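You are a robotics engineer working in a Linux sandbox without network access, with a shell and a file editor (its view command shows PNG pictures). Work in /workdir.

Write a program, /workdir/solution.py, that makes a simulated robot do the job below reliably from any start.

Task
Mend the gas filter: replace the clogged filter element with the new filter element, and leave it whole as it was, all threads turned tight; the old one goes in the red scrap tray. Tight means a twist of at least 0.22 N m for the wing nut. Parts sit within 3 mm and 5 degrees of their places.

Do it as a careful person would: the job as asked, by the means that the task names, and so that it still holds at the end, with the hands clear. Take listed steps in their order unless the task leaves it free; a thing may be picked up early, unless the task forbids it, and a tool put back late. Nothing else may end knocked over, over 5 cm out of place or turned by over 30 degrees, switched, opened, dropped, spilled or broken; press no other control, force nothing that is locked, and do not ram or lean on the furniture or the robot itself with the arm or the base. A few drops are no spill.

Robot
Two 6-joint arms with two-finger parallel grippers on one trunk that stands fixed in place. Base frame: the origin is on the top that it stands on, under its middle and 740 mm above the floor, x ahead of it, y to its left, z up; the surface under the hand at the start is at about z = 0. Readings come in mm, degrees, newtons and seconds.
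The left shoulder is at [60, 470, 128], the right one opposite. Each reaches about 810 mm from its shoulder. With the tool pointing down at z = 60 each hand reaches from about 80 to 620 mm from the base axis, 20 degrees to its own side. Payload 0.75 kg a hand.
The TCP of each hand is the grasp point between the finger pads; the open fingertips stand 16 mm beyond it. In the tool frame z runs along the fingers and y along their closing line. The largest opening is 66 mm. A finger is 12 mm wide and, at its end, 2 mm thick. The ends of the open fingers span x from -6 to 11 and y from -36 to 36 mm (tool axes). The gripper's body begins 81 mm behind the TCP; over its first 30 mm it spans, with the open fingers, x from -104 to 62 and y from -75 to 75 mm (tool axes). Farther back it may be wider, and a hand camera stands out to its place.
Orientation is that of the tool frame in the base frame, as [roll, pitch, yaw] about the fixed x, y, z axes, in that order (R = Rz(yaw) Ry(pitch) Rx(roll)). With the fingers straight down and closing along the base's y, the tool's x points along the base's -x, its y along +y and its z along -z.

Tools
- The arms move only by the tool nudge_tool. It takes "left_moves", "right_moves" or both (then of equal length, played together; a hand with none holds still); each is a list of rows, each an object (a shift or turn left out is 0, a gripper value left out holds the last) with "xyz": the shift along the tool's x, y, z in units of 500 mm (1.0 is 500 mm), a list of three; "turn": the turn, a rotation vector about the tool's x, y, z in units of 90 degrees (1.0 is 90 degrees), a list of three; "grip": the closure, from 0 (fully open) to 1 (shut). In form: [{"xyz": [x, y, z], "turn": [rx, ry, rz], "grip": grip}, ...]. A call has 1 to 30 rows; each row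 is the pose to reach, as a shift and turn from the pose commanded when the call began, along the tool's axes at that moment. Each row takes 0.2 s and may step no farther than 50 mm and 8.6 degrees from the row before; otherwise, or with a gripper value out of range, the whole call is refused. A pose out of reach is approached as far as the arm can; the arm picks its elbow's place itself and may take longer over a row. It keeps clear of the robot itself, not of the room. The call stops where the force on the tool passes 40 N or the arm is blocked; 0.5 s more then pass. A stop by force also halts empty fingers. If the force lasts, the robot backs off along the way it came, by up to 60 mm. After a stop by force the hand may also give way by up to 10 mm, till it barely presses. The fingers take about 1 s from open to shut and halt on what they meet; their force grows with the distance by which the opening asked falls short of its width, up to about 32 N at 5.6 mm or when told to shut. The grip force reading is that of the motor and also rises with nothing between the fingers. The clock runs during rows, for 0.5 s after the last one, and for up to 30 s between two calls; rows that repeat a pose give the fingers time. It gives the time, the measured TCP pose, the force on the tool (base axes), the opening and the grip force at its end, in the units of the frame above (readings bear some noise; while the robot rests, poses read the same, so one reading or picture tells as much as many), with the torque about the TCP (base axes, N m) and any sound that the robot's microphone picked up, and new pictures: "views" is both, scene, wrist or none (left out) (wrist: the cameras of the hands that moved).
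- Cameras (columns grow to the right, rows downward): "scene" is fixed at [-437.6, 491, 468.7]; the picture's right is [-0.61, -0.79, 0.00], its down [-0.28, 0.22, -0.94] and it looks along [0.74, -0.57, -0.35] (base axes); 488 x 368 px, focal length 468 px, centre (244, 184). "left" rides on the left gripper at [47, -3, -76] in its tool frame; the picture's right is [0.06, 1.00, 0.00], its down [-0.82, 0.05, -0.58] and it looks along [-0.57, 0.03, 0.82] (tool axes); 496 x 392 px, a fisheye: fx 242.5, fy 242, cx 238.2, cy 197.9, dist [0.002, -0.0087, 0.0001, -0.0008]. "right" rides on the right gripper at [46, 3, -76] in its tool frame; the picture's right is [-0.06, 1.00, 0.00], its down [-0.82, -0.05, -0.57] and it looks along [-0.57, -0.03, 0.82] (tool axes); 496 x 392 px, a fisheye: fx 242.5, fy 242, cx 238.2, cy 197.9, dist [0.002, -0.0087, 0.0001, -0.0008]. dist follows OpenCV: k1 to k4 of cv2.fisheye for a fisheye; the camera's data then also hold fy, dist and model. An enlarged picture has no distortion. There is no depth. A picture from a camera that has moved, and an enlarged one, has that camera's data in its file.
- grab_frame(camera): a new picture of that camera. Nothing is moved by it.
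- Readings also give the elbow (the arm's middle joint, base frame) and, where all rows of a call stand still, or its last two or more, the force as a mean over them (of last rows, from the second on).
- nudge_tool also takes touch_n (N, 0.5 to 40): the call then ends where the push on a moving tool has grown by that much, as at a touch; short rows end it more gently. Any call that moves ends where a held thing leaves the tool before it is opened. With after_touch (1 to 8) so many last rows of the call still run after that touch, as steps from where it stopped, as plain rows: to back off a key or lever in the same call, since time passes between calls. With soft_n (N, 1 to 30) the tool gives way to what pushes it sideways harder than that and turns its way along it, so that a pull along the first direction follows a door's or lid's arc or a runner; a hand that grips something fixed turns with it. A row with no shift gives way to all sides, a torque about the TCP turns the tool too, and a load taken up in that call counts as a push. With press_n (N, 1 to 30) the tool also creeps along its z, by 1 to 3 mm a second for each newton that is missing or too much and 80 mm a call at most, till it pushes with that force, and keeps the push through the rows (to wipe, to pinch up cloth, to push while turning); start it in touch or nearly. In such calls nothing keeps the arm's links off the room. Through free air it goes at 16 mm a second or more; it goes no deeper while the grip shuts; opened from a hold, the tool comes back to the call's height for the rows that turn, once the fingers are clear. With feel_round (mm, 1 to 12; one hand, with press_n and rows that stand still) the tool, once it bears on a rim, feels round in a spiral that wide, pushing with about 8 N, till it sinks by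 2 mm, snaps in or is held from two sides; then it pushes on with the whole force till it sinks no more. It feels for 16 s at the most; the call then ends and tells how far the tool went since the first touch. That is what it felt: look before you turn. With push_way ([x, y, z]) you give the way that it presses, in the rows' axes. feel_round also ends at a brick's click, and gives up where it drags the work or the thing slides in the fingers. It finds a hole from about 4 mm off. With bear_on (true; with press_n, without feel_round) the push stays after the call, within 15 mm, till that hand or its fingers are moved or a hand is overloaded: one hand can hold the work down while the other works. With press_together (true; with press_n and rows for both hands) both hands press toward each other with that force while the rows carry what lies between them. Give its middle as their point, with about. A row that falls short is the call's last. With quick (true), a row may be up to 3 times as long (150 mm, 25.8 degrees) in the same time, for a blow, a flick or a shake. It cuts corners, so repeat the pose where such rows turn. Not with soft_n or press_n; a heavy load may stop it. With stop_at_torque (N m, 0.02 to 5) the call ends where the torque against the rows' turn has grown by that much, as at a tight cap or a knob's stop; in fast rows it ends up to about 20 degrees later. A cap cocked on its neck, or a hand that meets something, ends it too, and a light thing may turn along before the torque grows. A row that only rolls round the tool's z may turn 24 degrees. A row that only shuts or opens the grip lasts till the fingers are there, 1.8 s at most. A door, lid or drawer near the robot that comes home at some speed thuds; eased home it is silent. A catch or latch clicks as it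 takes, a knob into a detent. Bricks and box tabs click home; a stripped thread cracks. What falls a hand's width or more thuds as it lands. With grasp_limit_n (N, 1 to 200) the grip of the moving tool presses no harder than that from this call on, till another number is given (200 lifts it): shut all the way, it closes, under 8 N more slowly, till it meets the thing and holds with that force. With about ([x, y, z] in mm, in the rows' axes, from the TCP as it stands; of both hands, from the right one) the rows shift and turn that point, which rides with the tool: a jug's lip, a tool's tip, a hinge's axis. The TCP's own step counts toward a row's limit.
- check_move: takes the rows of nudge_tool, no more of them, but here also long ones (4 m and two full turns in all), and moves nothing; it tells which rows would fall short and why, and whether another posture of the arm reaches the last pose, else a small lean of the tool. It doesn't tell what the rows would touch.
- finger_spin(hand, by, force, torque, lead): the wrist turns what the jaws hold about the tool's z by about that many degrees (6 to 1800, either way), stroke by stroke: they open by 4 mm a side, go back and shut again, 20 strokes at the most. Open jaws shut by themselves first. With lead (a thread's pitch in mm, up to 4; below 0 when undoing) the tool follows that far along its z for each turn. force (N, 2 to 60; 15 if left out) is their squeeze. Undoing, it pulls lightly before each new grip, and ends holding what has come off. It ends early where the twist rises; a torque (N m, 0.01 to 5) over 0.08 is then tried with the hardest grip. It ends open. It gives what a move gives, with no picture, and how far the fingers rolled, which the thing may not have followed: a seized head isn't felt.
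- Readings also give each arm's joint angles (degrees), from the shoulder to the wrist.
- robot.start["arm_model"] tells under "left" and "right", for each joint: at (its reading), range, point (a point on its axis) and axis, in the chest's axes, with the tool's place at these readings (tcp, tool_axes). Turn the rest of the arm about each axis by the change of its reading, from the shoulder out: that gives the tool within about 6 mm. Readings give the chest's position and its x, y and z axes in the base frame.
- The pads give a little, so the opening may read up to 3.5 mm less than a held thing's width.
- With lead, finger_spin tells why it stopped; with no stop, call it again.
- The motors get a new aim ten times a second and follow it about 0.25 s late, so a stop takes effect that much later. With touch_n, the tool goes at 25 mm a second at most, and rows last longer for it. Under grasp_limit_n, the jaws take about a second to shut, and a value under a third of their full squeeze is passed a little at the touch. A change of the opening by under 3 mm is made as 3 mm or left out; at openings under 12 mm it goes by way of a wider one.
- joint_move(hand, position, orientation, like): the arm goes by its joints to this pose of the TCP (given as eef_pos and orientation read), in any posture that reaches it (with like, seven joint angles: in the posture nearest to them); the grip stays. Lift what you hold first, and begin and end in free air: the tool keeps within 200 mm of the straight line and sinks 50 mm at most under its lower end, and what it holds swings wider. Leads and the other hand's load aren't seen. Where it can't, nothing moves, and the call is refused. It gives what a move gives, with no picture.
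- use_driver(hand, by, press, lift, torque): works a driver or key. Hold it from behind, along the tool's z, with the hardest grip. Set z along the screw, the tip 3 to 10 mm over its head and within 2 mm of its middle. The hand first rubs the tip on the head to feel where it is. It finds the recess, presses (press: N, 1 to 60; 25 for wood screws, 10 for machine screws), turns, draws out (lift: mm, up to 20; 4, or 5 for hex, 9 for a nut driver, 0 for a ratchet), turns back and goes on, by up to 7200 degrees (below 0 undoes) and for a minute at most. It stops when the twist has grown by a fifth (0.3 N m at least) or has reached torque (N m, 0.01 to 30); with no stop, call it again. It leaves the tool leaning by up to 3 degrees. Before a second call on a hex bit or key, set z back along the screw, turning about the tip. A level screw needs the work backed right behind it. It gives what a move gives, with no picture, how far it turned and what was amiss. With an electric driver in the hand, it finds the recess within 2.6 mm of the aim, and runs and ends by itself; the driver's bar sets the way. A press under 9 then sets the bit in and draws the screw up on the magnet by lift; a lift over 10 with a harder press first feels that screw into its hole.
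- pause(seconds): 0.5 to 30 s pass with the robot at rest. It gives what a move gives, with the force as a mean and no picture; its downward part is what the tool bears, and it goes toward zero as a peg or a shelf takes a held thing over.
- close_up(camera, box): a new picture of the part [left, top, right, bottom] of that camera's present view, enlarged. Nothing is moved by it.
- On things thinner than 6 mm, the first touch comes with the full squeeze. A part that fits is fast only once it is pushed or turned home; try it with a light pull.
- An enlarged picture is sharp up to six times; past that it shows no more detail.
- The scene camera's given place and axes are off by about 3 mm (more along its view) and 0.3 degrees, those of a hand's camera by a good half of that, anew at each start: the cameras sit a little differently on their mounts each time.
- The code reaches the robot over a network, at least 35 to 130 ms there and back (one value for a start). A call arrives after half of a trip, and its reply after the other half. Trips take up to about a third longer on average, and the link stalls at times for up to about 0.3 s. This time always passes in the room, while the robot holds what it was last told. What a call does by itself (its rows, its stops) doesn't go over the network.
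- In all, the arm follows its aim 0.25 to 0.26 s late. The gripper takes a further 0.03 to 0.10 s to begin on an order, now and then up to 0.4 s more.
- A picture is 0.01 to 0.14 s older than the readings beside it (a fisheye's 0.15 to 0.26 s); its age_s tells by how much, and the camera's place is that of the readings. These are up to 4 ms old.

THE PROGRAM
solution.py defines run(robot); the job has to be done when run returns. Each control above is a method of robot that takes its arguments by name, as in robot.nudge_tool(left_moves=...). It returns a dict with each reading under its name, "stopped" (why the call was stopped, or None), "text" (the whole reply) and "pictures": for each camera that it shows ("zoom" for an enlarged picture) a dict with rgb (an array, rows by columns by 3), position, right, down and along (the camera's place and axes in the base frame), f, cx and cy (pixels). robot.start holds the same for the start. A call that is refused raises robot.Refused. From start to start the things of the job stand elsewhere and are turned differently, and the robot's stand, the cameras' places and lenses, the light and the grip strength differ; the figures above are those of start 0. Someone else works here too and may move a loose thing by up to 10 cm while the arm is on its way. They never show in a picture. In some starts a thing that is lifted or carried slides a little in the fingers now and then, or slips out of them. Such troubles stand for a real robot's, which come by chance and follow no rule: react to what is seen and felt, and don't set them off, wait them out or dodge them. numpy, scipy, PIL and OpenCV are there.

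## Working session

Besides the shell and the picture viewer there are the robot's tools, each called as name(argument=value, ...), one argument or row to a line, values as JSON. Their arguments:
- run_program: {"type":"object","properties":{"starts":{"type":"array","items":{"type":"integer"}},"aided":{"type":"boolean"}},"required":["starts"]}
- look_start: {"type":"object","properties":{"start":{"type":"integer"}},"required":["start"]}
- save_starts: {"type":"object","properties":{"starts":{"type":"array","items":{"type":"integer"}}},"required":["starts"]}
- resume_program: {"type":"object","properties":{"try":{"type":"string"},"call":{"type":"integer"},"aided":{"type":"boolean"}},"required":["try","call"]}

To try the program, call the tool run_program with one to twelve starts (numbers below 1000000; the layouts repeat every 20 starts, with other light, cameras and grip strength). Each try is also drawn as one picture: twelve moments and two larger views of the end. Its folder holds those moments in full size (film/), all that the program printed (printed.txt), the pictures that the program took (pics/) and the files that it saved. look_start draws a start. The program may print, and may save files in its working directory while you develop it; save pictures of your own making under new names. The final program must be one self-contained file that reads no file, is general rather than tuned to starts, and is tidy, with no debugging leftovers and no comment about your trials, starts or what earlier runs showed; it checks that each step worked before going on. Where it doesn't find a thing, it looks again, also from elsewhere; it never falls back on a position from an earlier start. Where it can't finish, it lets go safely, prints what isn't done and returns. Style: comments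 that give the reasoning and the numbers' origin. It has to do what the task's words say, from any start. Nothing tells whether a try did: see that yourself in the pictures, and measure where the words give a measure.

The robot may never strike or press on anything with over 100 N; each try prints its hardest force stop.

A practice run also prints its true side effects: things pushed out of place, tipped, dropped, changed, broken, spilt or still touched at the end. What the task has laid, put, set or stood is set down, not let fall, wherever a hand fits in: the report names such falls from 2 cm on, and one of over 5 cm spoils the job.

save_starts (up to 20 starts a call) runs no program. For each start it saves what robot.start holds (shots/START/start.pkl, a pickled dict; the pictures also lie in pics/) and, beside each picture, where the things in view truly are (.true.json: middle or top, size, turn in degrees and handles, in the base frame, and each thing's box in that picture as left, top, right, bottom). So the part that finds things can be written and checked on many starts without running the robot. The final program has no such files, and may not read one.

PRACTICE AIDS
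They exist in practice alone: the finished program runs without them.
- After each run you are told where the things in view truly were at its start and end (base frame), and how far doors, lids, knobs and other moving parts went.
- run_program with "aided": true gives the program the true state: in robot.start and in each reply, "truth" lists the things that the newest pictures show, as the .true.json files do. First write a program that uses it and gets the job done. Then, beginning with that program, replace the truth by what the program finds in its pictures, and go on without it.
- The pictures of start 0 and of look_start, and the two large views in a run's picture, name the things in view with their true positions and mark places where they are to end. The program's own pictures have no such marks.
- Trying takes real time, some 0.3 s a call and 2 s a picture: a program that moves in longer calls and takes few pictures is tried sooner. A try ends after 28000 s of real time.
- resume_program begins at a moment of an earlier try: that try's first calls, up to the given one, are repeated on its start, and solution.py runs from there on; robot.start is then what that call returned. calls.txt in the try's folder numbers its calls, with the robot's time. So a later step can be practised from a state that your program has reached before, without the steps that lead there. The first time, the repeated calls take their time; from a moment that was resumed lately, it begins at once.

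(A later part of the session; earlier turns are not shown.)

```bash
cd /workdir && cat src/70_job.py
```

```text
# ---------------------------------------------------------------- the job

TWIST = 0.36   # N m beyond the wrist's friction: the task asks for 0.22, and the reading is good to about 0.06


class Job(Carrier):
    """The steps of the job. Each goes on from wherever its thing is, so it can be begun again after a mishap."""

    # ---- the wing nut (M6, 1 mm a turn)

    def wind_back(self, way):
        """Rolls the open hand back for a stroke that tightens (way 1) or undoes the nut (-1); returns its axes.
        The hub slips in the jaws at 0.2 N m, so it gets the flats from which a wing comes to bear on a finger."""
        hand = self.hand
        roll = yaw_of(hand.axes) - (self.nut.yaw - way * FLAT)
        roll = wrap(hand.q[5] + roll + way * 78, 180) - way * 78 - hand.q[5]   # to within 168 of the wrist's middle
        axes = upright(yaw_of(hand.axes) - roll)
        if abs(roll) > 5:
            hand.roll(roll)
        return axes

    def grip_nut(self, way):
        """Takes the nut on the stud by its hub."""
        hand, nut = self.hand, self.nut
        for _ in range(3):
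            axes = self.wind_back(way)
            tips = at_height(self.stud, max(nut.place[2] + 0.7, NUT_SEAT + 2))   # clear of the washer
            hand.go(tips - axes @ [NUT_X, 0, TIP], axes, within=1.2, z_within=1.4, pace=8)
            if self.close_on(nut):
                return
            self.see_nut()
        raise Trouble('the wing nut could not be gripped')

    def see_nut(self):
        """Goes over the nut with open fingers and sees how its wings stand."""
        self.release_nut()
        self.travel(self.stud, upright(self.valve_yaw()))
        if not self.seen_on_stud(self.nut):
            raise Lost('the wing nut is not on the stud')

    def turn_nut(self, angle, **options):
        """Turns the held nut clockwise about its own axis. Tells whether the stroke was stopped."""
        hand, nut = self.hand, self.nut
        before = hand.q[5]
        stopped = hand.roll(angle, about=[*nut.grip[0][:2], 0], **options)
        nut.yaw -= hand.q[5] - before
        nut.place = nut.place - UP * (hand.q[5] - before) / 360
        show(hand, '  rolled')
        return stopped

    def release_nut(self):
        self.held = None
        self.hand.set_opening(50)   # the wings span 36 mm, so the open fingers can go round them

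    def pull_nut(self):
        """Pulls the held nut lightly upward, and tells whether it came off."""
        before = self.hand.pos[2]
        self.hand.press(4, UP, rows=8)
        show(self.hand, '  pulled %.1f' % (self.hand.pos[2] - before))
        self.nut.on_stud = self.hand.pos[2] < before + 5
        return not self.nut.on_stud

    def unscrew(self):
        hand, nut = self.hand, self.nut
        self.see_nut()
        self.wind_back(-1)
        self.sight_valve()   # the hand's error differs with the wrist's turn
        for _ in range(24):
            self.grip_nut(-1)
            stroke = min(180, hand.q[5] + 170)
            if abs(nut.place[2] + stroke / 360 - STUD_TOP) < 0.15:
                stroke -= 110   # never let go just at the thread's end, where the nut might fall
            self.turn_nut(-stroke)
            if nut.place[2] > STUD_TOP - 1.5 and self.pull_nut():
                return hand.go(hand.pos + UP * 10, hand.axes)
            self.release_nut()
        raise Trouble('the wing nut does not come off')

    def start_thread(self):
        """Sets the held nut on the stud and gives it its first turns, till a light pull no longer lifts it."""
        hand, nut = self.hand, self.nut
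        self.travel(self.stud)
        yaw = hand.q[0] + 130   # the wrist wound back for three quarters of a turn
        self.travel(self.stud, upright(yaw))
        for _ in range(5):
            self.move_to(*self.pose_of_held(at_height(self.stud, STUD_TOP + 8), yaw), within=1.5)
            self.sight_valve()
            self.check_grip()
            pos, axes = self.pose_of_held(at_height(self.stud, STUD_TOP), yaw)
            hand.go(pos + UP * 5, axes, within=0.6, z_within=1.5, pace=4)
            for height in (2, -2.5):   # slowly; the arm's give turns the last 3 mm into a push of 5 to 10 N
                hand.step(pos + UP * height, axes, pace=1)
                log('  over stud', self.foot() - at_height(self.stud, STUD_TOP), hand.force)
            nut.place, nut.yaw = at_height(self.stud, STUD_TOP), self.yaw_of_held()
            self.turn_nut(270, pace=16)
            hand.relax()
            if not self.pull_nut():
                return
        raise Trouble('the wing nut would not start on its thread')

    def tighten(self, friction):
        """Turns on in small steps till the nut bears the full twist, in the mean of three readings at rest.
        Returns that twist, or None if the wrist came to its stop first."""
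        hand, twists = self.hand, [0, 0]
        while hand.q[5] < 168:
            self.turn_nut(3)
            hand.rest(1)
            twists.append(hand.torque[2] - friction)
            if np.mean(twists[-3:]) > TWIST:
                log('  twists', np.array(twists), hand.opening)
                hand.roll(-3)   # unloads the fingers before they open
                return np.mean(twists[-3:])
        return None

    def screw_on(self):
        hand, nut = self.hand, self.nut
        if nut.on_stud:
            self.see_nut()
        else:
            if not self.held:
                self.take(nut)
            self.start_thread()
        friction = [0.06]   # the twist read while the nut runs free; this first value is its usual size
        for _ in range(24):
            self.release_nut()
            self.grip_nut(1)
            start, near_seat = hand.q[5], nut.place[2] < NUT_SEAT + 1.2
            if not self.turn_nut(min(180, 170 - start), pace=8 if near_seat else 22.5, stop_at_torque=0.12):
                friction.append(hand.torque[2])
            elif nut.place[2] < NUT_SEAT + 1:   # six turns down: so all the parts under it are there and seated
                log('  idle', np.array(friction), 'left', nut.place[2] - NUT_SEAT)
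                twist = self.tighten(np.median(friction))
                if twist:
                    print('The wing nut is tight, with a twist of about %.2f N m.' % twist)
                    return self.let_go()
                self.see_nut()
            elif hand.q[5] < start + 45:   # stiff from the start of a stroke, high on the thread: it is cocked
                self.unscrew()
                raise Blocked('the wing nut jams on its thread')
        raise Trouble('the wing nut turns without getting tight')

    # ---- the other parts

    def onto_stand(self):
        """The washer waits on its stand's peg, where the fingers can reach down past its thin edge."""
        stand, washer = self.stand, self.washer
        for _ in range(5):
            self.find(stand)
            _, axes = self.best_pose([self.pose_of_held(stand.place + UP * PEG_FOOT, yaw) for yaw in YAWS], 48, [stand])
            self.travel(stand.place, axes)
            yaw = yaw_of(axes)   # 18 mm short of the peg, the washer does not hide the stand
            self.move_to(*self.pose_of_held(stand.place + UP * 45 - upright(yaw)[:, 0] * 18, yaw))
            self.check_grip()
            if (self.measure(stand, stand.place, 3)
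                    and self.lower_over(stand.place, yaw, stand.place[2] + PEG_TOP, stand.place[2] + PEG_FOOT)):
                self.let_go()
                if not self.measure(washer, stand.place + UP * PEG_FOOT, 3):
                    raise Lost('the washer is not on its stand')
                return
        raise Trouble('the washer would not go onto its stand')

    def in_tray(self):
        """The clogged element shows in the tray as a patch that is dim and not red."""
        tray = self.tray
        view = self.view_of(tray)
        if not self.look_for(tray, view):
            self.find(tray)
            view = self.view_of(tray)
        places = np.mgrid[-52:53:4, -36:37:4, 20:21].reshape(3, -1).T @ about_z(tray.yaw).T + tray.place
        patches = places[:, None] + np.r_[ring(5, 0, n=8), ring(11, 0, n=16)]
        share = (view.match('-red', patches) * view.match('dark brown', patches)).mean(1).max()
        log('in tray', share, data=keep_data(view, (tray.place, tray.yaw)))
        return share > 0.5

    def scrap(self):
        """Sets the clogged element down in the tray; where the tray is far, the hand leans to reach it."""
        old, tray = self.old, self.tray
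        if not self.held:
            if not old.on_stud and self.in_tray():
                return
            self.take(old)
        for _ in range(4):
            self.find(tray)
            floor = at_height(tray.place, 4)
            _, axes = self.best_pose([self.pose(floor, upright(yaw), old.grip[0]) for yaw in YAWS], 54, [tray])
            self.travel(floor, axes)
            self.check_grip()
            self.move_to(*self.pose(floor + UP * 60, axes, old.grip[0]), within=5)
            share = self.hand.look().match('teal', floor + ring(38, 0)).mean()
            log('  tray below', share)
            if share < 0.1:   # the tray is still there
                self.set_down(floor, axes)
                if not self.in_tray():
                    raise Lost('the clogged element is not in the tray')
                old.place = None
                return
        raise Trouble('the scrap tray does not stay in its place')

    def take_off(self, thing):
        """Takes the nut, the washer or the bowl off the filter and puts it by."""
        if not self.held:
            if thing is self.nut and thing.on_stud:
                self.unscrew()
            else:
                self.take(thing)
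        if thing is self.washer:
            self.onto_stand()
        else:
            self.park()

    def put_on(self, thing):
        """Puts the new element, the bowl or the washer over the stud, and sees that it sits on its seat."""
        yaw = self.valve_yaw()
        for _ in range(5):
            if not self.held:
                if thing.on_stud and thing.place[2] < thing.seat + 3 and abs(thing.tilt) < 5:
                    thing.place = at_height(self.stud, thing.seat)
                    return
                self.take(thing)
            self.travel(self.stud, upright(yaw))
            self.move_to(*self.pose_of_held(at_height(self.stud, STUD_TOP + 8), yaw), within=1.5)
            self.sight_valve()
            self.check_grip()
            if self.lower_over(self.stud, yaw, thing.entry, thing.seat):
                self.let_go()
                if not self.seen_on_stud(thing):
                    raise Lost('the %s is not on the stud' % thing.name)
        raise Trouble('the %s would not go onto its seat' % thing.name)

    # ---- the whole

    def recover(self, thing):
        """After a mishap: backs off, and finds out whether the thing is still held, on the stud or elsewhere."""
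        hand = self.hand
        if self.held and thing.on_stud:
            self.release_nut()
        if self.held:
            hand.set_opening(0)   # a stop may have halted empty fingers
            tips = hand.pos + hand.axes @ [PAD_X, 0, TIP]
            low = tips[2] < (STUD_TOP + 3 if apart(tips, self.stud) < 15 else PEG_TOP + 15)
            show(hand, '  recover')
            # Low down, the fingers may have shut on the stud or the peg, and nothing can fall far: let go.
            if hand.opening < 2 or low and abs(hand.opening - thing.width) > 3:
                thing.place, self.held = self.foot(), None
                hand.set_opening(min(66, thing.width + 20))
        hand.step(*self.pose(hand.pos + UP * 20, hand.axes, np.zeros(3)), pace=5)
        if self.held:
            if not self.still_held():
                self.lay_down()
                thing.fallen = True
            return
        hand.set_opening(66)
        if apart(thing.place, self.stud) < 30:
            self.travel(self.stud, upright(self.valve_yaw()))
            if self.seen_on_stud(thing):
                return
        thing.fallen = True
        if thing.place[2] > PEG_TOP + 5:   # `find` begins its search below the place where it was lost
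            thing.place = at_height(thing.place, 0)

    def see_through(self, thing, step):
        """Does a step; where the hand is blocked or the thing slips, it recovers and begins the step again."""
        for attempt in range(6):
            try:
                if attempt:
                    self.recover(thing)
                return step()
            except (Blocked, Lost) as trouble:
                mishap = trouble
                log('MISHAP', str(trouble))
                peek(self)
        raise mishap

    def withdraw(self):
        """Puts down whatever is still held, and takes the hand up and away from the filter."""
        if self.held and self.held.on_stud:
            self.release_nut()
        elif self.held:
            try:
                self.lay_down()
            except Trouble:   # then on whatever is below; a press goes 80 mm at most
                for _ in range(3):
                    self.hand.press(4, -UP, rows=25)
                self.held = None
        self.hand.set_opening(66)
        if self.stud is not None:
            self.travel(at_height(self.stud, 230) - [0, 80, 0])

    def mend(self):
        nut, washer, bowl = self.nut, self.washer, self.bowl
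        todo = [('take the wing nut off', nut, lambda: self.take_off(nut)),
                ('take the washer off', washer, lambda: self.take_off(washer)),
                ('take the bowl off', bowl, lambda: self.take_off(bowl)),
                ('put the clogged element in the scrap tray', self.old, self.scrap),
                ('put the new element in', self.new, lambda: self.put_on(self.new)),
                ('put the bowl back', bowl, lambda: self.put_on(bowl)),
                ('put the washer back', washer, lambda: self.put_on(washer)),
                ('screw the wing nut on tight', nut, self.screw_on)]
        try:
            self.prepare()
            self.survey([self.new, self.stand, self.tray])
            while todo:
                log('=====', todo[0][0])
                self.see_through(*todo[0][1:])
                peek(self)
                todo.pop(0)
            print('The filter is mended.')
        except (Trouble, self.robot.Refused) as trouble:
            log(traceback.format_exc())
            peek(self)
            print('Stopped: %s. Not done: %s.' % (trouble, '; '.join(what for what, *_ in todo)))
        try:
            self.withdraw()
        except (Trouble, self.robot.Refused) as trouble:
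            print('The hand could not be cleared away: %s.' % trouble)
```

```bash
cd /workdir && cat src/50_job.py
```

```text
# ---------------------------------------------------------------- getting about and finding things

TRAVEL = 135   # the fingertips, or a held part's foot, cross the table at this height: the filter is 122 high
YAWS = (0, 20, -20, 45, -45, 70, -70, 90, 110, 135, 160, 180)   # for round things, the handiest first


class Finder:
    """Moves the right hand about the table, and finds the things on it with that hand's camera."""

    def __init__(self, robot):
        self.robot = robot
        self.hand, self.other = Hand(robot, 'right'), Hand(robot, 'left')
        self.stud = self.valve_axes = None
        self.room, self.surveyed = Room(), False
        self.nut, self.washer, self.bowl = wing_nut(), fibre_washer(), filter_bowl()
        self.old, self.new = clogged_element(), new_element()
        self.stand, self.tray = washer_stand(), scrap_tray()
        self.things = [self.nut, self.washer, self.bowl, self.old, self.new, self.stand, self.tray]
        self.held = None

    # ---- the valve, and the hand's true pose

    def on_valve(self, points):
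        return np.asarray(points, float) @ self.valve_axes.T + self.stud

    def valve_yaw(self):
        return wrap(rotvec(self.valve_axes)[2], 180)

    def guess_valve(self, view):
        """The valve's stud and turn from one picture, roughly: round each green patch, try the plate's
        outline at every turn. It should be teal outside, not teal inside and brass beside the coil."""
        def rim(out):
            return np.array([[x, y, 4] for x in (-50 - out, 50 + out) for y in np.linspace(-70, 120, 10)]
                            + [[x, y, 4] for x in np.linspace(-45, 45, 5) for y in (-75 - out, 125 + out)])
        brass = np.array([[x, y, 46] for x in (-10, 0, 10) for y in (36, 42, 48)])
        offsets = np.array([[x, y, 0] for x in range(-20, 21, 8) for y in range(-20, 21, 8)])
        guesses = []
        for blob in view.blobs(colour('green', view.rgb) > 0.5, least=40)[:4]:
            coil = at_height(view.on_plane(blob.mean(0), 70)[0], 0)
            for yaw in range(0, 360, 5):
                axes = about_z(yaw)
                studs = coil - axes @ [0, 72, 0] + offsets
                score = sum(weight * view.match(name, studs[:, None] + points @ axes.T).mean(1) for weight, name, points
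                            in ((1, 'teal', rim(7)), (1, 'grey', rim(-7)), (0.5, 'yellow', brass)))
                guesses.append((score.max(), studs[score.argmax()], yaw))
        return max(guesses, key=lambda g: g[0])[1:] if guesses else None

    def find_valve(self):
        """Finds the valve in a first picture, and anchors all later places to it."""
        hand = self.hand
        view = hand.look()
        guess = self.guess_valve(view)
        if guess is None:
            return False
        stud, yaw = guess
        # The hand's tilt is unknown so far: try several, turning the camera about the valve.
        fits = [Fit(lambda x: placed(view.moved(x, stud), VALVE, stud, about_z(yaw)), [0, 0, 0, *tilt, 0],
                    [40, 40, 40, 12, 12, 12], (12, 8, 5, 3, 2))
                for tilt in ((0, 0), (7, 0), (-7, 0), (0, 7), (0, -7))]
        fit = max(fits, key=lambda f: f.hits.sum())
        log('find_valve', stud, yaw, fit.x, fit.hits, fit.shares, fit=fit)
        if fit.shares[0] < 0.6 or fit.hits[1:].sum() < 25:
            return False
        # Of the hand's pose, the picture corrects tilt and height; place and heading stay as read.
        turn = rotation(fit.x[3:])
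        pos, axes = stud + fit.x[:3] + turn @ (hand.pos - stud), turn @ hand.axes
        back = about_z(-rotvec(turn)[2])
        self.stud, self.valve_axes = at_height(hand.pos + back @ (stud - pos), 0), back @ about_z(yaw)
        hand.learn(at_height(hand.pos, pos[2]), back @ axes, np.diag(1 / np.array([4, 4, 4, 1, 1, 1]) ** 2.0))
        return True

    def sight_valve(self, reaches=(8, 4, 3, 2), sigma=(3, 1.5)):
        """Measures the hand's pose against the valve and learns from it. Returns by how many mm it was off,
        or None if the valve's outline was not seen."""
        hand = self.hand
        view = hand.look(self.on_valve(np.r_[VALVE[0][0], [[0, 0, 110]]]))
        pivot = hand.pos
        fit = Fit(lambda x: placed(view.moved(x, pivot), VALVE, self.stud, self.valve_axes), np.zeros(6),
                  np.repeat(sigma, 3), reaches)
        log('sight', fit.x, fit.hits, fit.spread, fit=fit)
        if fit.hits[0] < 50 or fit.hits.sum() < 90:
            return None
        hand.learn(pivot + fit.x[:3], rotation(fit.x[3:]) @ hand.axes, fit.information)
        return np.linalg.norm(fit.x[:3])

    def measure_fingers(self):
        """The camera sits up to 4 mm off its given place on the hand; the fingertips show where it is."""
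        hand = self.hand
        shape = finger_shape(hand.opening, 14)
        view = hand.look(np.concatenate([solid for solid, *_ in shape]) @ hand.axes.T + hand.pos, margin=18)
        view = hand.view_from(view, np.zeros(3), np.eye(3))
        fit = Fit(lambda x: placed(view.moved(np.r_[x, 0, 0, 0], np.zeros(3)), shape, np.zeros(3)), np.zeros(3),
                  [3, 3, 3], (40, 25, 12, 6, 3))
        log('fingers', fit.x, fit.hits, fit.spread, fit=fit)
        if fit.hits.min() < 30 or fit.spread.max() > 0.5:
            return False
        hand.mount = hand.mount + fit.x
        return True

    def prepare(self):
        """Clears the left hand away, finds the valve and learns how far the right arm's readings are off."""
        hand, other = self.hand, self.other
        if other.pos[1] < 400:
            other.go(np.array([270, 440, max(other.pos[2], 300)]), DOWN, within=20)
        hand.set_opening(24)
        for x, y, yaw in ((220, -300, -30), (220, -300, -70), (260, -360, -30), (190, -150, 150), (200, -200, 0)):
            hand.go(np.array([x, y, 295.]), upright(yaw), within=10)
            if self.measure_fingers():   # it needs bare table behind the fingers
                break
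        else:
            raise Trouble('the fingertips were not seen')
        hand.set_opening(66)
        for x, y in ((190, -150), (230, -110), (150, -100), (260, -200), (150, -220)):
            hand.go(np.array([x, y, 295.]), DOWN, within=10)
            if self.find_valve():
                break
        else:
            raise Trouble('the valve was not found')
        good = 0
        for offset, yaw in (((0, 0, 215), 0), ((-10, -60, 175), 50), ((0, 0, 145), 100), ((0, -30, 160), -60),
                            ((0, 0, 145), 0), ((-20, -40, 170), 20), ((0, 0, 145), 60), ((0, 0, 145), 0)):
            self.move_to(*self.pose(self.on_valve(offset), upright(yaw)), within=6)
            off = self.sight_valve((40, 25, 12, 6, 3, 2) if good < 2 else (20, 10, 5, 3, 2), (10, 4))
            good += off is not None
            log('errors', hand.errors)
            if good >= 5 and off is not None and off < 2:
                break
        else:
            raise Trouble('the arm could not be measured against the valve')
        for thing in (self.old, self.bowl, self.washer, self.nut):
            thing.place, thing.yaw, thing.on_stud = at_height(self.stud, thing.seat), self.valve_yaw(), True

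    # ---- getting about

    def pose(self, point, axes=DOWN, offset=(PAD_X, 0, TIP)):
        """The hand's pose that brings `offset` (in the tool frame) to that point, with these axes or, where the
        point is far, leaning outward just enough."""
        out = at_height(point - self.hand.chain.points[0], 0)
        for lean in range(0, 50, 2):
            leaning = rotation(lean * np.cross(out / np.linalg.norm(out), UP)) @ axes
            if self.hand.reaches(point - leaning @ offset, leaning):
                return point - leaning @ offset, leaning
        return point - axes @ offset, axes

    def turn_to(self, pos, axes):
        """How far the hand yaws on its way to a pose, going the way round that the wrist's stops allow."""
        q = self.hand.posture(pos, axes)
        if q is None:
            raise Trouble('a place is out of reach')
        return (q[0] - q[5]) - (self.hand.q[0] - self.hand.q[5])

    def move_to(self, pos, axes, **options):
        """Straight to a pose. A long turn goes in halves, since a move takes the shorter way round."""
        hand, turn = self.hand, self.turn_to(pos, axes)
        if abs(turn) > 150:
            hand.step(hand.pos, hand.axes @ about_z(-turn / 2))
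        hand.go(pos, axes, **options)

    def travel(self, point, axes=DOWN):
        """Ends over the point. The hand sweeps 128 mm round the TCP, so it gives the mast that wide a berth."""
        to_mast = apart(np.linspace(self.hand.pos, point, 16), np.zeros(3))
        if to_mast.min() < min(128, to_mast[0] - 15, to_mast[-1] - 15):
            self.cross_to(np.array([180.0, 0, 0]), DOWN)
        self.cross_to(point, axes)

    def cross_to(self, point, axes):
        """Up, and straight across at a height that clears the valve and the leaflet."""
        hand = self.hand
        offset = self.held.grip[0] if self.held else np.array([PAD_X, 0, TIP])
        now, height = hand.pos + hand.axes @ offset, max(TRAVEL + max(TIP - offset[2], 0), point[2])
        way = np.linspace(at_height(now, 0), at_height(point, 0), 16)
        turn = self.turn_to(*self.pose(at_height(point, height), axes, offset))
        swept = np.array([(hand_points(66) - offset) @ upright(yaw).T + place
                          for yaw, place in zip(yaw_of(hand.axes) + np.linspace(0, turn, len(way)), way)])
        needed = np.maximum((self.room.leaflet_height(swept, 15) - swept[..., 2]).max(1), height)
        if needed.max() > height: log('      travel higher', needed.max(), needed[-1])
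        if now[2] < needed.max() - 5:
            hand.go(*self.pose(at_height(now, needed.max()), hand.axes, offset), within=5)
        if needed.max() > needed[-1]:
            self.move_to(*self.pose(at_height(point, needed.max()), axes, offset), within=6)
        self.move_to(*self.pose(at_height(point, needed[-1]), axes, offset), within=4)

    def columns(self, but=()):
        """What is known to stand on the table: the valve, the robot's mast and right arm, and the loose things."""
        fixed = [(self.on_valve([x, y, 0]), 38, 5) for x in (-22, 22) for y in range(-50, 101, 25)]
        fixed += [(self.on_valve([0, y, 0]), radius, height) for y, radius, height in
                  ((-50, 20, 46), (0, 30, 62), (0, 25, 110), (36, 25, 46), (72, 26, 86), (110, 20, 46))]
        fixed += [(np.zeros(3), 48, 70), (np.zeros(3), 30, 150), (self.hand.chain.points[0], 75, 400)]
        if self.tray.place is not None:   # its walls
            rim = [[x, y, 0] for x in range(-70, 71, 5) for y in range(-55, 56, 5) if abs(x) == 70 or abs(y) == 55]
            fixed += [(point, 5, 30) for point in np.array(rim) @ about_z(self.tray.yaw).T + self.tray.place]
        return fixed + [(t.place, t.radius + 4, 0.1 if t in but else t.place[2] + t.height) for t in self.things
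                        if t.place is not None and t is not self.held]

    def best_pose(self, poses, opening, but=()):
        """The first of these poses that keeps the hand well clear of all else, with the least lean.
        A mm of room is worth 2/3 of a degree; a pose that may touch something comes after all others."""
        heights = self.room.heights(self.columns(but))
        grown = {margin: ndimage.maximum_filter(heights, 2 * margin // Room.CELL + 1) for margin in (5, 10, 15, 20)}
        scores = []
        for pos, axes in poses:
            points = hand_points(opening) @ axes.T + pos
            clear = [margin for margin, near in grown.items()
                     if (self.room.at(near, points) <= np.maximum(points[:, 2] - margin / 2, 0.1)).all()]
            depth = (self.room.at(heights, points) - np.maximum(points[:, 2] - 3, 0.1)).max()
            room = 15 + max(clear) if clear else 0 if depth <= 0 else -60 - 2 * depth
            scores.append(room - 1.5 * np.round(lean_of(axes)))
        for k in np.argsort(-np.array(scores), kind='stable'):
            if self.hand.reaches(*poses[k]) and self.hand.may_go(*poses[k]):
                log('best_pose', yaw_of(poses[k][1]), 'lean', lean_of(poses[k][1]), 'score', scores[k], max(scores))
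                return poses[k]
        raise Trouble('a place is out of reach')

    # ---- finding things

    def spot(self, view, marks, z):
        """The likeliest places of a thing in a wide picture, by the colours of its rings, the best first."""
        name, radius, height = marks[0]
        step = max(2, radius / 3.5)
        grid = np.mgrid[-60:560:step, -520:340:step, z:z + 1].reshape(3, -1).T
        grid = grid[view.match(name, grid[:, None] + ring(radius, height, n=2)).max(1) > 0.5]
        if not len(grid):
            return []
        score = np.prod([view.match(name, grid[:, None] + ring(radius, height, n=12)).mean(1)
                         for name, radius, height in marks], axis=0)
        found = []
        while score.max() > 0.3 and len(found) < 3:
            found.append(grid[score.argmax()])
            log('  spot', found[-1], score.max())
            score[apart(grid, found[-1]) < 28] = 0
        return found

    def wing_angle(self, view, place):
        """The turn of the nut at which its wings' long upper edges lie on the strongest edges of the picture;
        None if no wings are there."""
        edge = np.array([[side * r, 0, np.interp(r, [5, 10.9, 17], [9, 19.2, 19.2])]
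                         for side in (-1, 1) for r in np.arange(7, 16.6, 0.8)])
        angles = np.arange(0, 180, 1.5)
        across = np.array([[0, y, 0] for y in (-2.2, -1.0, 1.0, 2.2)])
        points = np.einsum('aij,pkj->apki', rotation(np.outer(angles, UP)), edge[:, None] + across) + place
        rgb = view.sample(view.project(points.reshape(-1, 3))).reshape(points.shape)
        contrast = np.linalg.norm(rgb[:, :, [0, 3]] - rgb[:, :, [1, 2]], axis=-1)
        score = np.minimum(contrast, 40).mean(axis=(1, 2))
        log('  wings', angles[score.argmax()], score.max(), np.max(score[np.abs(wrap(angles - angles[score.argmax()], 180)) > 20]))
        return angles[score.argmax()] if score.max() > 22 else None   # wings give 30 to 40, all else under 20

    def measure(self, thing, guess, sigma=6):
        """Fits the thing's outline in an enlarged picture; if it is there, that is its place from now on."""
        view = self.hand.look(guess + cylinder(thing.radius + 12, 0, thing.height))
        reaches = [max(2, int(mm * view.scale(guess))) for mm in (0.7 * sigma, 0.4 * sigma, 1.2, 0.6)] + [2]

        def fit_from(start, shape):
            return Fit(lambda x: placed(view, shape, *thing.pose(x[:3], x[3])), start, [sigma, sigma, 1.2, 20], reaches)
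        if thing is self.nut:
            place = fit_from([*guess, 0], thing.shape[:2]).x[:3]
            reaches = reaches[2:]
            starts = [[*place, self.wing_angle(view, place) or 0]]
        else:
            turns = range(0, 180, 30) if thing is self.stand or thing.tilt else [0]
            starts = [[*guess, thing.yaw + turn] for turn in turns]
        # Of an element on its side, only the silhouette against the table is used.
        shape = [(thing.shape[-1][0], '-teal', 'teal', '-teal')] if thing.tilt else thing.shape
        fit = max((fit_from(start, shape) for start in starts), key=lambda f: f.hits.sum())
        log('measure ' + thing.name, fit.x, fit.x[:3] - guess, fit.hits, fit.shares, fit.spread, fit=fit, data=keep_data(view, guess))
        if fit.shares[0] < 0.55 or fit.shares[:2].min() < 0.3 or fit.hits.sum() < 25 or abs(fit.x[2] - guess[2]) > 5:
            return False
        thing.place, thing.yaw = fit.x[:3], fit.x[3]
        return True

    def seen_on_stud(self, thing):
        """Looks whether the thing is on the stud, and how high. The hand must be over the valve."""
        self.sight_valve()
        seat = at_height(self.stud, thing.seat)
        view = self.hand.look(seat + cylinder(thing.radius + 8, 0, thing.height + 10))
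        if thing is self.nut:   # its thread is only 6 mm long: the height is known well enough from the turns
            place = at_height(seat, np.clip(thing.place[2], NUT_SEAT, STUD_TOP))
            yaw = self.wing_angle(view, place)
            thing.on_stud = yaw is not None
        else:
            reaches = [max(2, int(mm * view.scale(seat))) for mm in (2, 1.2, 0.6)] + [2]
            fit = max((Fit(lambda x: placed(view, thing.shape[:2], x), seat + UP * up, [0.5, 0.5, 3], reaches)
                       for up in (0, 4, 8, 12)), key=lambda f: f.hits.sum())
            log('on_stud ' + thing.name, fit.x - seat, fit.hits, fit.shares, fit=fit, data=keep_data(view, seat))
            place, yaw = fit.x, self.valve_yaw()
            thing.on_stud = fit.shares[0] > 0.55 and apart(place, seat) < 5
            if not thing.on_stud:
                return self.seen_hanging(thing)
        if thing.on_stud:
            thing.place, thing.yaw, thing.tilt = place, yaw, 0
        return thing.on_stud

    def seen_hanging(self, thing):
        """Looks whether a thing that has slipped hangs askew on the stud; the bowl can do so by up to 35 degrees."""
        seat, half = at_height(self.stud, thing.seat), UP * thing.height / 2
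        view = self.hand.look(seat + cylinder(thing.radius + 24, 0, thing.height + thing.entry - thing.seat + 8))
        reaches = [max(2, int(mm * view.scale(seat))) for mm in (8, 4, 2.4, 1.2, 0.6)] + [2]
        fit = max((Fit(lambda x: placed(view, thing.shape[:2], x[:3], rotation([*x[3:], 0])),
                       [*at_height(seat, z), *tilt[:2]], [6, 6, 4, 8, 8], reaches)
                   for z in np.linspace(thing.seat + 4, thing.entry + 4, 4)
                   for tilt in np.r_[ring(8, 0, n=3), ring(28, 0, n=8)]), key=lambda f: f.hits.sum())
        log('hanging ' + thing.name, fit.x[:3] - seat, fit.x[3:], fit.hits, fit.shares, fit=fit, data=keep_data(view, seat))
        thing.on_stud = fit.shares[0] > 0.6 and apart(fit.x[:3], seat) < 20
        if thing.on_stud:
            thing.place = fit.x[:3] + rotation([*fit.x[3:], 0]) @ half - half
            thing.yaw = wrap(np.degrees(np.arctan2(-fit.x[3], fit.x[4])), 180)
            thing.tilt = about_z(thing.yaw)[:2, 1] @ fit.x[3:]
        return thing.on_stud

    def look_for(self, thing, view):
        """Looks for a thing anywhere in a wide picture, and measures it."""
        if thing is not self.tray:
            ways = [(0, thing.marks, z) for z in ((PEG_FOOT, 0) if thing is self.washer else (0,))]
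            if thing.fallen and thing in (self.old, self.new):
                ways.append((90, [(thing.marks[0][0] + ' dark', 13, 17), ('teal', 31, 17)], 1))
            for tilt, marks, z in ways:
                thing.tilt = tilt
                if any(self.measure(thing, guess, 10 if tilt else 6) for guess in self.spot(view, marks, z)):
                    return True
            return False
        # The tray is the one red patch of 140 by 110 mm; seen aslant, its walls add up to 30 mm.
        for blob in view.blobs(colour('red', view.rgb) > 0.5, least=600):
            middle, sides, angle = cv2.minAreaRect(view.on_plane(blob, 22)[:, :2].astype(np.float32))
            log('  tray', middle, sides)
            if 98 < min(sides) < 140 and 128 < max(sides) < 175:
                thing.place, thing.yaw = at_height(middle, 0), angle + 90 * (sides[1] > sides[0])
                return True
        return False

    def survey(self, wanted):
        """Looks over the table from several high places, till all the wanted things are found. The first time,
        it takes in four views at least, which show all of the table that the hand will cross."""
        for k, (x, y, z, yaw) in enumerate(((170, -40, 280, 0), (290, -130, 280, 0), (190, -260, 280, 0),
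                                            (170, -150, 280, 150), (200, 0, 220, 90), (300, -300, 270, -40),
                                            (170, -300, 200, 150), (330, -60, 200, 60))):
            self.travel(np.array([x, y, z], float), upright(yaw))
            view = self.hand.look()
            self.room.take_in(view)
            log('survey', k, data=keep_data(view))
            if k == 3 and not self.surveyed:
                self.room.find_leaflet()
                self.surveyed = True
            wanted = [thing for thing in wanted if not self.look_for(thing, view)]
            if self.surveyed and not wanted:
                return
        raise Trouble('not found: ' + ', '.join(thing.name for thing in wanted))

    def view_of(self, thing):
        """Goes to where the camera has a good view of the thing's last known place, and takes a wide picture."""
        place, yaw = at_height(thing.place, 0), 0
        if thing is self.tray or apart(place, np.zeros(3)) < 130:
            # The tray is far and the mast is in the way: look from the valve's side, over the fingers.
            yaw = 120 if place[1] > -60 else 160
            place -= about_z(yaw) @ [130 if thing is self.tray else 90, 0, 0]
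        self.travel(place, upright(yaw))
        view = self.hand.look()
        self.room.take_in(view)
        return view

    def find(self, thing):
        """Measures the thing's place afresh, and looks for it all over the table if someone has moved it."""
        for _ in range(4):
            before, view = thing.place, self.view_of(thing)
            if not (thing.shape and self.measure(thing, before) or self.look_for(thing, view)):
                self.survey([thing])
            if apart(thing.place, before) < 25:
                return
        raise Trouble('the %s does not stay in its place' % thing.name)
```

```bash
cd /workdir && cat src/60_carry.py src/45_room.py
```

```text
# ---------------------------------------------------------------- picking up and putting down

FLAT = 22.5   # the nut's hub has eight flats: it sits in the jaws with the wings this far off the tool's x
NUT_X = 2.5   # where the hub is held along the tool's x
MOST_LEAN = 35   # about the closing line; at 42 degrees the hand's body meets the table


class Carrier(Finder):
    """Picks things up, keeps track of how they lie in the fingers, and puts them down."""

    def foot(self):
        return self.hand.pos + self.hand.axes @ self.held.grip[0]

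    def yaw_of_held(self):
        return np.degrees(np.arctan2(*(self.hand.axes @ self.held.grip[1])[1::-1, 0]))

    def pose_of_held(self, foot, yaw):
        """The hand's pose at which the held thing stands upright with its foot there, as far as a lean allows."""
        origin, axes = self.held.grip
        lean = rotvec(swing(axes[:, 2], -UP))
        hand_axes = upright(yaw) @ rotation(lean * MOST_LEAN / max(np.linalg.norm(lean), MOST_LEAN))
        return foot - hand_axes @ origin, hand_axes

    def close_on(self, thing):
        """Shuts the fingers, and tells whether they came to rest at the thing's width."""
        hand = self.hand
        hand.relax()
        hand.set_opening(0, grasp_limit_n=thing.squeeze)
        show(hand, '  shut on ' + thing.name)
        if abs(hand.opening - thing.width) > 1.6:
            hand.set_opening(min(66, thing.width + 26))
            return False
        if thing.pose(thing.place, thing.yaw)[1][:, 2] @ hand.axes[:, 2] > 0:
            thing.tilt *= -1   # an element's ends are alike: the one toward the hand counts as its top
        thing.place, axes = thing.pose(thing.place, thing.yaw)
        thing.grip = (hand.axes.T @ (thing.place - hand.pos) * [1, 0, 1], hand.axes.T @ axes)   # the jaws centre it
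        self.held, thing.tilt = thing, 0
        return True

    def still_held(self):
        """Measures how the held thing lies in the fingers, for it may have slid; False if it is not seen there."""
        hand, thing = self.hand, self.held
        origin, axes = thing.grip
        view = hand.look((cylinder(thing.radius + 6, -3, thing.height) @ axes.T + origin) @ hand.axes.T + hand.pos)
        if abs(hand.opening - thing.width) > 5:
            return False
        view = hand.view_from(view, np.zeros(3), np.eye(3))
        middle = thing.height * 0.5 * axes[:, 2]

        def pose(x):
            turn = rotation(x[3:])
            return origin + middle + x[:3] - turn @ middle, turn @ axes

        def fit_from(dx, dz, sigma, reaches):
            return Fit(lambda x: placed(view, thing.shape, *pose(x)), [dx, 0, dz, 0, 0, 0], sigma, reaches)
        # The jaws fix y and the turn about x. A slide is believed only if it fits clearly better than none.
        fit = fit_from(0, 0, [1, 0.5, 1, 0.3, 0.5, 5], (8, 4, 3, 2))
        slid = max((fit_from(dx, dz, [3, 1, 3, 0.3, 3, 8], (16, 10, 5, 3, 2))
                    for dz in (0, 3, 6, 9) for dx in (0, -2, 2, -4, 4)), key=lambda f: f.hits.sum())
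        log('   ', fit.x, fit.hits, slid.x, slid.hits)
        if slid.hits.sum() > 1.15 * fit.hits.sum():
            fit = slid
        log('grip ' + thing.name, fit.x, 'origin', pose(fit.x)[0], fit.hits, fit.shares, fit.spread, fit=fit, data=keep_data(view, thing.grip))
        if fit.hits.sum() < 60:   # a thing that is there gives 80 to 400
            return False
        thing.grip = pose(fit.x)
        return True

    def check_grip(self):
        if not self.still_held():
            raise Lost('the %s slipped in the fingers' % self.held.name)

    def let_go(self):
        """Opens the fingers and draws them up past the thing's top."""
        hand, thing = self.hand, self.held
        thing.place, thing.yaw = self.foot(), self.yaw_of_held()
        self.held = None
        hand.set_opening(min(66, thing.width + 20))
        hand.go(hand.pos - hand.axes[:, 2] * (thing.height - thing.tips + 14), hand.axes, within=4, pace=8)

    def reach_for(self, thing, opening):
        """Brings the open fingers round the thing, on the stud or wherever it now stands. Tells whether it
        was still there at the last look."""
        hand, offset = self.hand, np.array([NUT_X if thing is self.nut else PAD_X, 0, TIP])
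        if thing.on_stud:
            axes = upright(thing.yaw)
            self.travel(self.stud, axes)
            self.sight_valve()
            hand.set_opening(opening)
            hand.go(thing.place + UP * (thing.height + 6) - axes @ offset, axes, within=1.5)
        else:
            hand.set_opening(66)
            self.find(thing)
            # Close to something tall, the hand leans about its closing line; the jaws then still stand upright.
            yaws, leans = YAWS, (0, 10, -10, 20, -20, 30, -30)
            if thing is self.nut:
                yaws = sorted(wrap(thing.yaw + np.array([-FLAT, FLAT, 180 - FLAT, 180 + FLAT])), key=abs)
            elif thing.tilt:   # on its side: leaning one way now and the other way later stands it up
                yaws, leans = (thing.yaw, thing.yaw + 180), (MOST_LEAN, -MOST_LEAN)
            options = [upright(yaw) @ rotation([0, lean, 0]) for lean in leans for yaw in yaws]
            tips = thing.place + UP * thing.tips
            _, axes = self.best_pose([(tips - a @ offset, a) for a in options], opening, but=[thing, self.stand])
            self.travel(thing.place, axes)
            before = thing.place
            self.move_to(before + UP * (thing.height + 12) - axes @ offset, axes, within=2)
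            if not self.measure(thing, before, 3) or apart(thing.place, before) > 10:
                return False
            hand.set_opening(opening)
        lies_flat = thing is self.washer and thing.place[2] < PEG_FOOT - 5   # then the tips go down to the table
        height = 2 if lies_flat else thing.tips - 8 * (abs(thing.tilt) > 45)     # on its side: past its widest
        height += 5 * np.sin(np.radians(lean_of(axes)))   # a leaning fingertip's corner is lower than its middle
        hand.go(thing.place + UP * height - axes @ offset, axes, within=1.2, pace=8)
        if lies_flat:
            hand.press(2, -UP)
        return True

    def take(self, thing):
        """Picks a thing up and lifts it clear."""
        hand, parked = self.hand, False
        for _ in range(6):
            if not (self.reach_for(thing, min(66, thing.width + 26)) and self.close_on(thing)):
                if thing.on_stud:
                    self.travel(self.stud, hand.axes)
                    self.seen_on_stud(thing)
                continue
            clear = STUD_TOP + 8 if thing.on_stud else thing.place[2] + 15
            thing.on_stud, axes = False, hand.axes
            for _ in range(8):   # in short steps, each set right sideways: it slides up a stud
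                if self.foot()[2] < clear - 3:
                    hand.step(hand.pos + at_height(thing.place, min(clear, self.foot()[2] + 15)) - self.foot(), axes, 5)
            askew = angle_between(thing.grip[1][:, 2], -UP)
            self.check_grip()
            if askew < 5 or thing is self.washer or parked:
                return
            self.park()   # to take it again with the hand upright, as suits the stud best
            parked = True
        raise Trouble('the %s could not be picked up' % thing.name)

    def set_down(self, place, axes):
        """Lowers the held thing till it stands at that place, with the hand at these axes, and lets go."""
        hand, (origin, thing_axes) = self.hand, self.held.grip
        rim = self.held.radius * np.linalg.norm((axes @ thing_axes)[:2, 2])   # tilted, it lands on its edge
        pos = place + UP * rim - axes @ origin
        self.move_to(pos + UP * 8, axes, within=4, pace=15)
        hand.press(4, -UP, rows=8)
        show(hand, '  set down, foot %s, over %.1f' % (self.foot(), hand.pos[2] - pos[2]))
        if hand.pos[2] > pos[2] + 8:
            raise Blocked('the %s did not get down to its place' % self.held.name)
        self.let_go()

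    def bare_place(self):
        """Goes over a roomy place near the valve, where the hand can work upright, and sees that it is bare."""
        room = self.room
        reach = apart(room.points, self.hand.chain.points[0])
        handy = (reach > 230) & (reach < 520) & (room.points[..., 0] > 50) & (apart(room.points, np.zeros(3)) > 160)
        for _ in range(4):
            # The open fingers need 70 mm round them; the hand's body, 80 mm up, needs 130 from all that is as tall.
            heights = room.heights(self.columns())
            free, roomy = (ndimage.distance_transform_edt(heights <= top) * Room.CELL for top in (0, 80))
            score = np.minimum(free, 70) + 0.5 * np.minimum(roomy, 130) - 0.1 * apart(room.points, self.stud)
            score += 1000 * handy
            place = room.points[np.unravel_index(score.argmax(), score.shape)]
            log('park', place, room.at(free, place), room.at(roomy, place))
            self.travel(place + [45, 0, 0])   # beyond it, so that the held thing does not hide it
            near = apart(room.points, place) < 36
            if self.hand.look().match('teal', room.points[near]).mean() > 0.9:
                return place
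            room.bare[near] = False   # something has been put there meanwhile
        raise Trouble('no bare place was found on the table')

    def park(self):
        """Stands the held thing on bare table."""
        thing, place = self.held, self.bare_place()
        _, axes = self.best_pose([self.pose_of_held(place, yaw) for yaw in YAWS], 66)
        self.travel(place, axes)
        self.check_grip()
        self.set_down(place, self.pose_of_held(place, yaw_of(axes))[1])
        if not self.measure(thing, at_height(thing.place, 0), 3):
            raise Lost('the %s does not stand where it was put' % thing.name)

    def lay_down(self):
        """Feels down to the table with a thing that lies askew in the fingers, and lets go. With the hand
        leaning, a washer that has swung on edge comes to lie flat."""
        hand, thing, place = self.hand, self.held, self.bare_place()
        options = [upright(yaw) @ rotation([0, 25 * (thing is self.washer), 0]) for yaw in YAWS]
        pos, axes = self.best_pose([self.pose(place + UP * 10, axes) for axes in options], 66)
        self.travel(place, axes)
        self.move_to(pos + UP * 30, axes)
        hand.press(5, -UP, rows=20)
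        self.let_go()
        thing.place = place

    def lower_over(self, axis, yaw, entry, seat):
        """Lowers the held thing over a pin at `axis`, till its foot is at `seat`. Its hole meets the pin
        with the foot at `entry`. Returns whether it went on."""
        hand = self.hand
        pos, axes = self.pose_of_held(at_height(axis, entry + 3), yaw)
        hand.go(pos, axes, within=1.5, pace=8)
        hand.go(pos, axes, within=0.6, z_within=1.5, tries=5, pace=8)
        log('  over pin', self.foot() - at_height(axis, entry))
        # It is sent 4 mm past the entry, so on a rim it bears with 7 N at most; then the hand feels round a spiral.
        wanted = self.foot()[2]
        for k in range(12):
            stride = min(2.5, wanted - (entry - 4))
            wanted -= stride
            wiggle = about_z(135 * k) @ [0.25 * (k - 2), 0, 0] * (stride < 0.1)
            hand.step(at_height(pos + wiggle, hand.pos[2] - stride), axes, pace=2)
            log('  lower', k, self.foot() - at_height(axis, entry), 'F', hand.force, 'w', hand.opening)
            if self.foot()[2] < entry - 2.5:
                break
        else:
            hand.go(pos + UP * 6, axes, pace=8)
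            return False
        while wanted > seat - 1.4:
            stride = min(8, wanted - seat + 1.5)
            wanted -= stride
            hand.step(at_height(pos, hand.pos[2] - stride), axes, pace=3)
            log('  on', self.foot() - at_height(axis, seat), 'F', hand.force, 'w', hand.opening)
        return True


# ---------------------------------------------------------------- free room

class Room:
    """Where the table is bare, on a 5 mm grid, and how high things may stand elsewhere."""
    CELL = 5

    def __init__(self):
        x, y = np.arange(-120, 640, self.CELL), np.arange(-600, 380, self.CELL)
        self.points = np.stack([*np.meshgrid(x, y, indexing='ij'), np.zeros((len(x), len(y)))], -1)
        self.bare = np.zeros(self.points.shape[:2], bool)
        self.leaflet = None   # the middle of its front edge, and its axes with x leading back from there

    def at(self, grid, points):
        index = np.round((points[..., :2] - self.points[0, 0, :2]) / self.CELL).astype(int)
        return grid[tuple(np.moveaxis(np.clip(index, 0, np.array(grid.shape) - 1), -1, 0))]

    def take_in(self, view):
        self.bare |= view.match('teal', self.points) > 0.5

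    def find_leaflet(self):
        """The leaflet is the only tall thing: a tent 420 mm wide that faces the robot. It shows as a straight
        edge of that length with bare table before it and beside its ends, and none behind."""
        along = np.linspace(-200, 200, 17)
        marks = [(1, [[-8, y, 0] for y in along]), (-1, [[x, y, 0] for x in (8, 60) for y in along]),
                 (0.5, [[x, y, 0] for x in (5, 15, 25) for y in (-220, 220)])]
        middles, best = np.mgrid[150:570:10, -300:300:10, 0:1].reshape(3, -1).T, 0.85
        for yaw in range(-45, 46, 3):
            score = sum(weight * self.at(self.bare, middles[:, None] + np.array(points) @ about_z(yaw).T).mean(1)
                        for weight, points in marks)
            if score.max() > best:
                best, self.leaflet = score.max(), (middles[score.argmax()], about_z(yaw))
        log('leaflet', best, self.leaflet and (self.leaflet[0], rotvec(self.leaflet[1])[2]))

    def leaflet_height(self, points, margin=8):
        """It is 193 mm deep and 265 high, and its face rises 2 mm for each mm back; its sides are upright."""
        if self.leaflet is None:
            return np.zeros(points.shape[:-1])
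        back, along, _ = np.moveaxis((points - self.leaflet[0]) @ self.leaflet[1], -1, 0)
        return np.clip(2 * (back + margin), 0, 265 + margin) * (np.abs(along) < 210 + margin) * (back < 193 + margin)

    def heights(self, columns):
        """columns: (middle, radius, height) of what is known. Whatever else hides the table is taken to rise
        as steeply as the leaflet."""
        known = np.max([(apart(self.points, middle) < radius) * height for middle, radius, height in columns], axis=0)
        depth = ndimage.distance_transform_edt(~self.bare & (known == 0)) * self.CELL
        return np.max([known, np.where(depth > self.CELL, 2 * depth, 0), self.leaflet_height(self.points)], axis=0)


def hand_points(opening):
    """Points on the underside of the hand, in the tool frame: both fingers, the body and the camera."""
    fingers = [[x, side * (opening / 2 + 2 + 0.5 * up), TIP - up]
               for up in (0, 20, 40, 70) for side in (-1, 1) for x in (-6 - 0.2 * up, 11 + 0.2 * up)]
    body = [[x, y, -81] for x in np.linspace(-104, 62, 7) for y in np.linspace(-75, 75, 7)]
    return np.array(fingers + body + [[x, y, -66] for x in (35, 75) for y in (-22, 22)], float)
```

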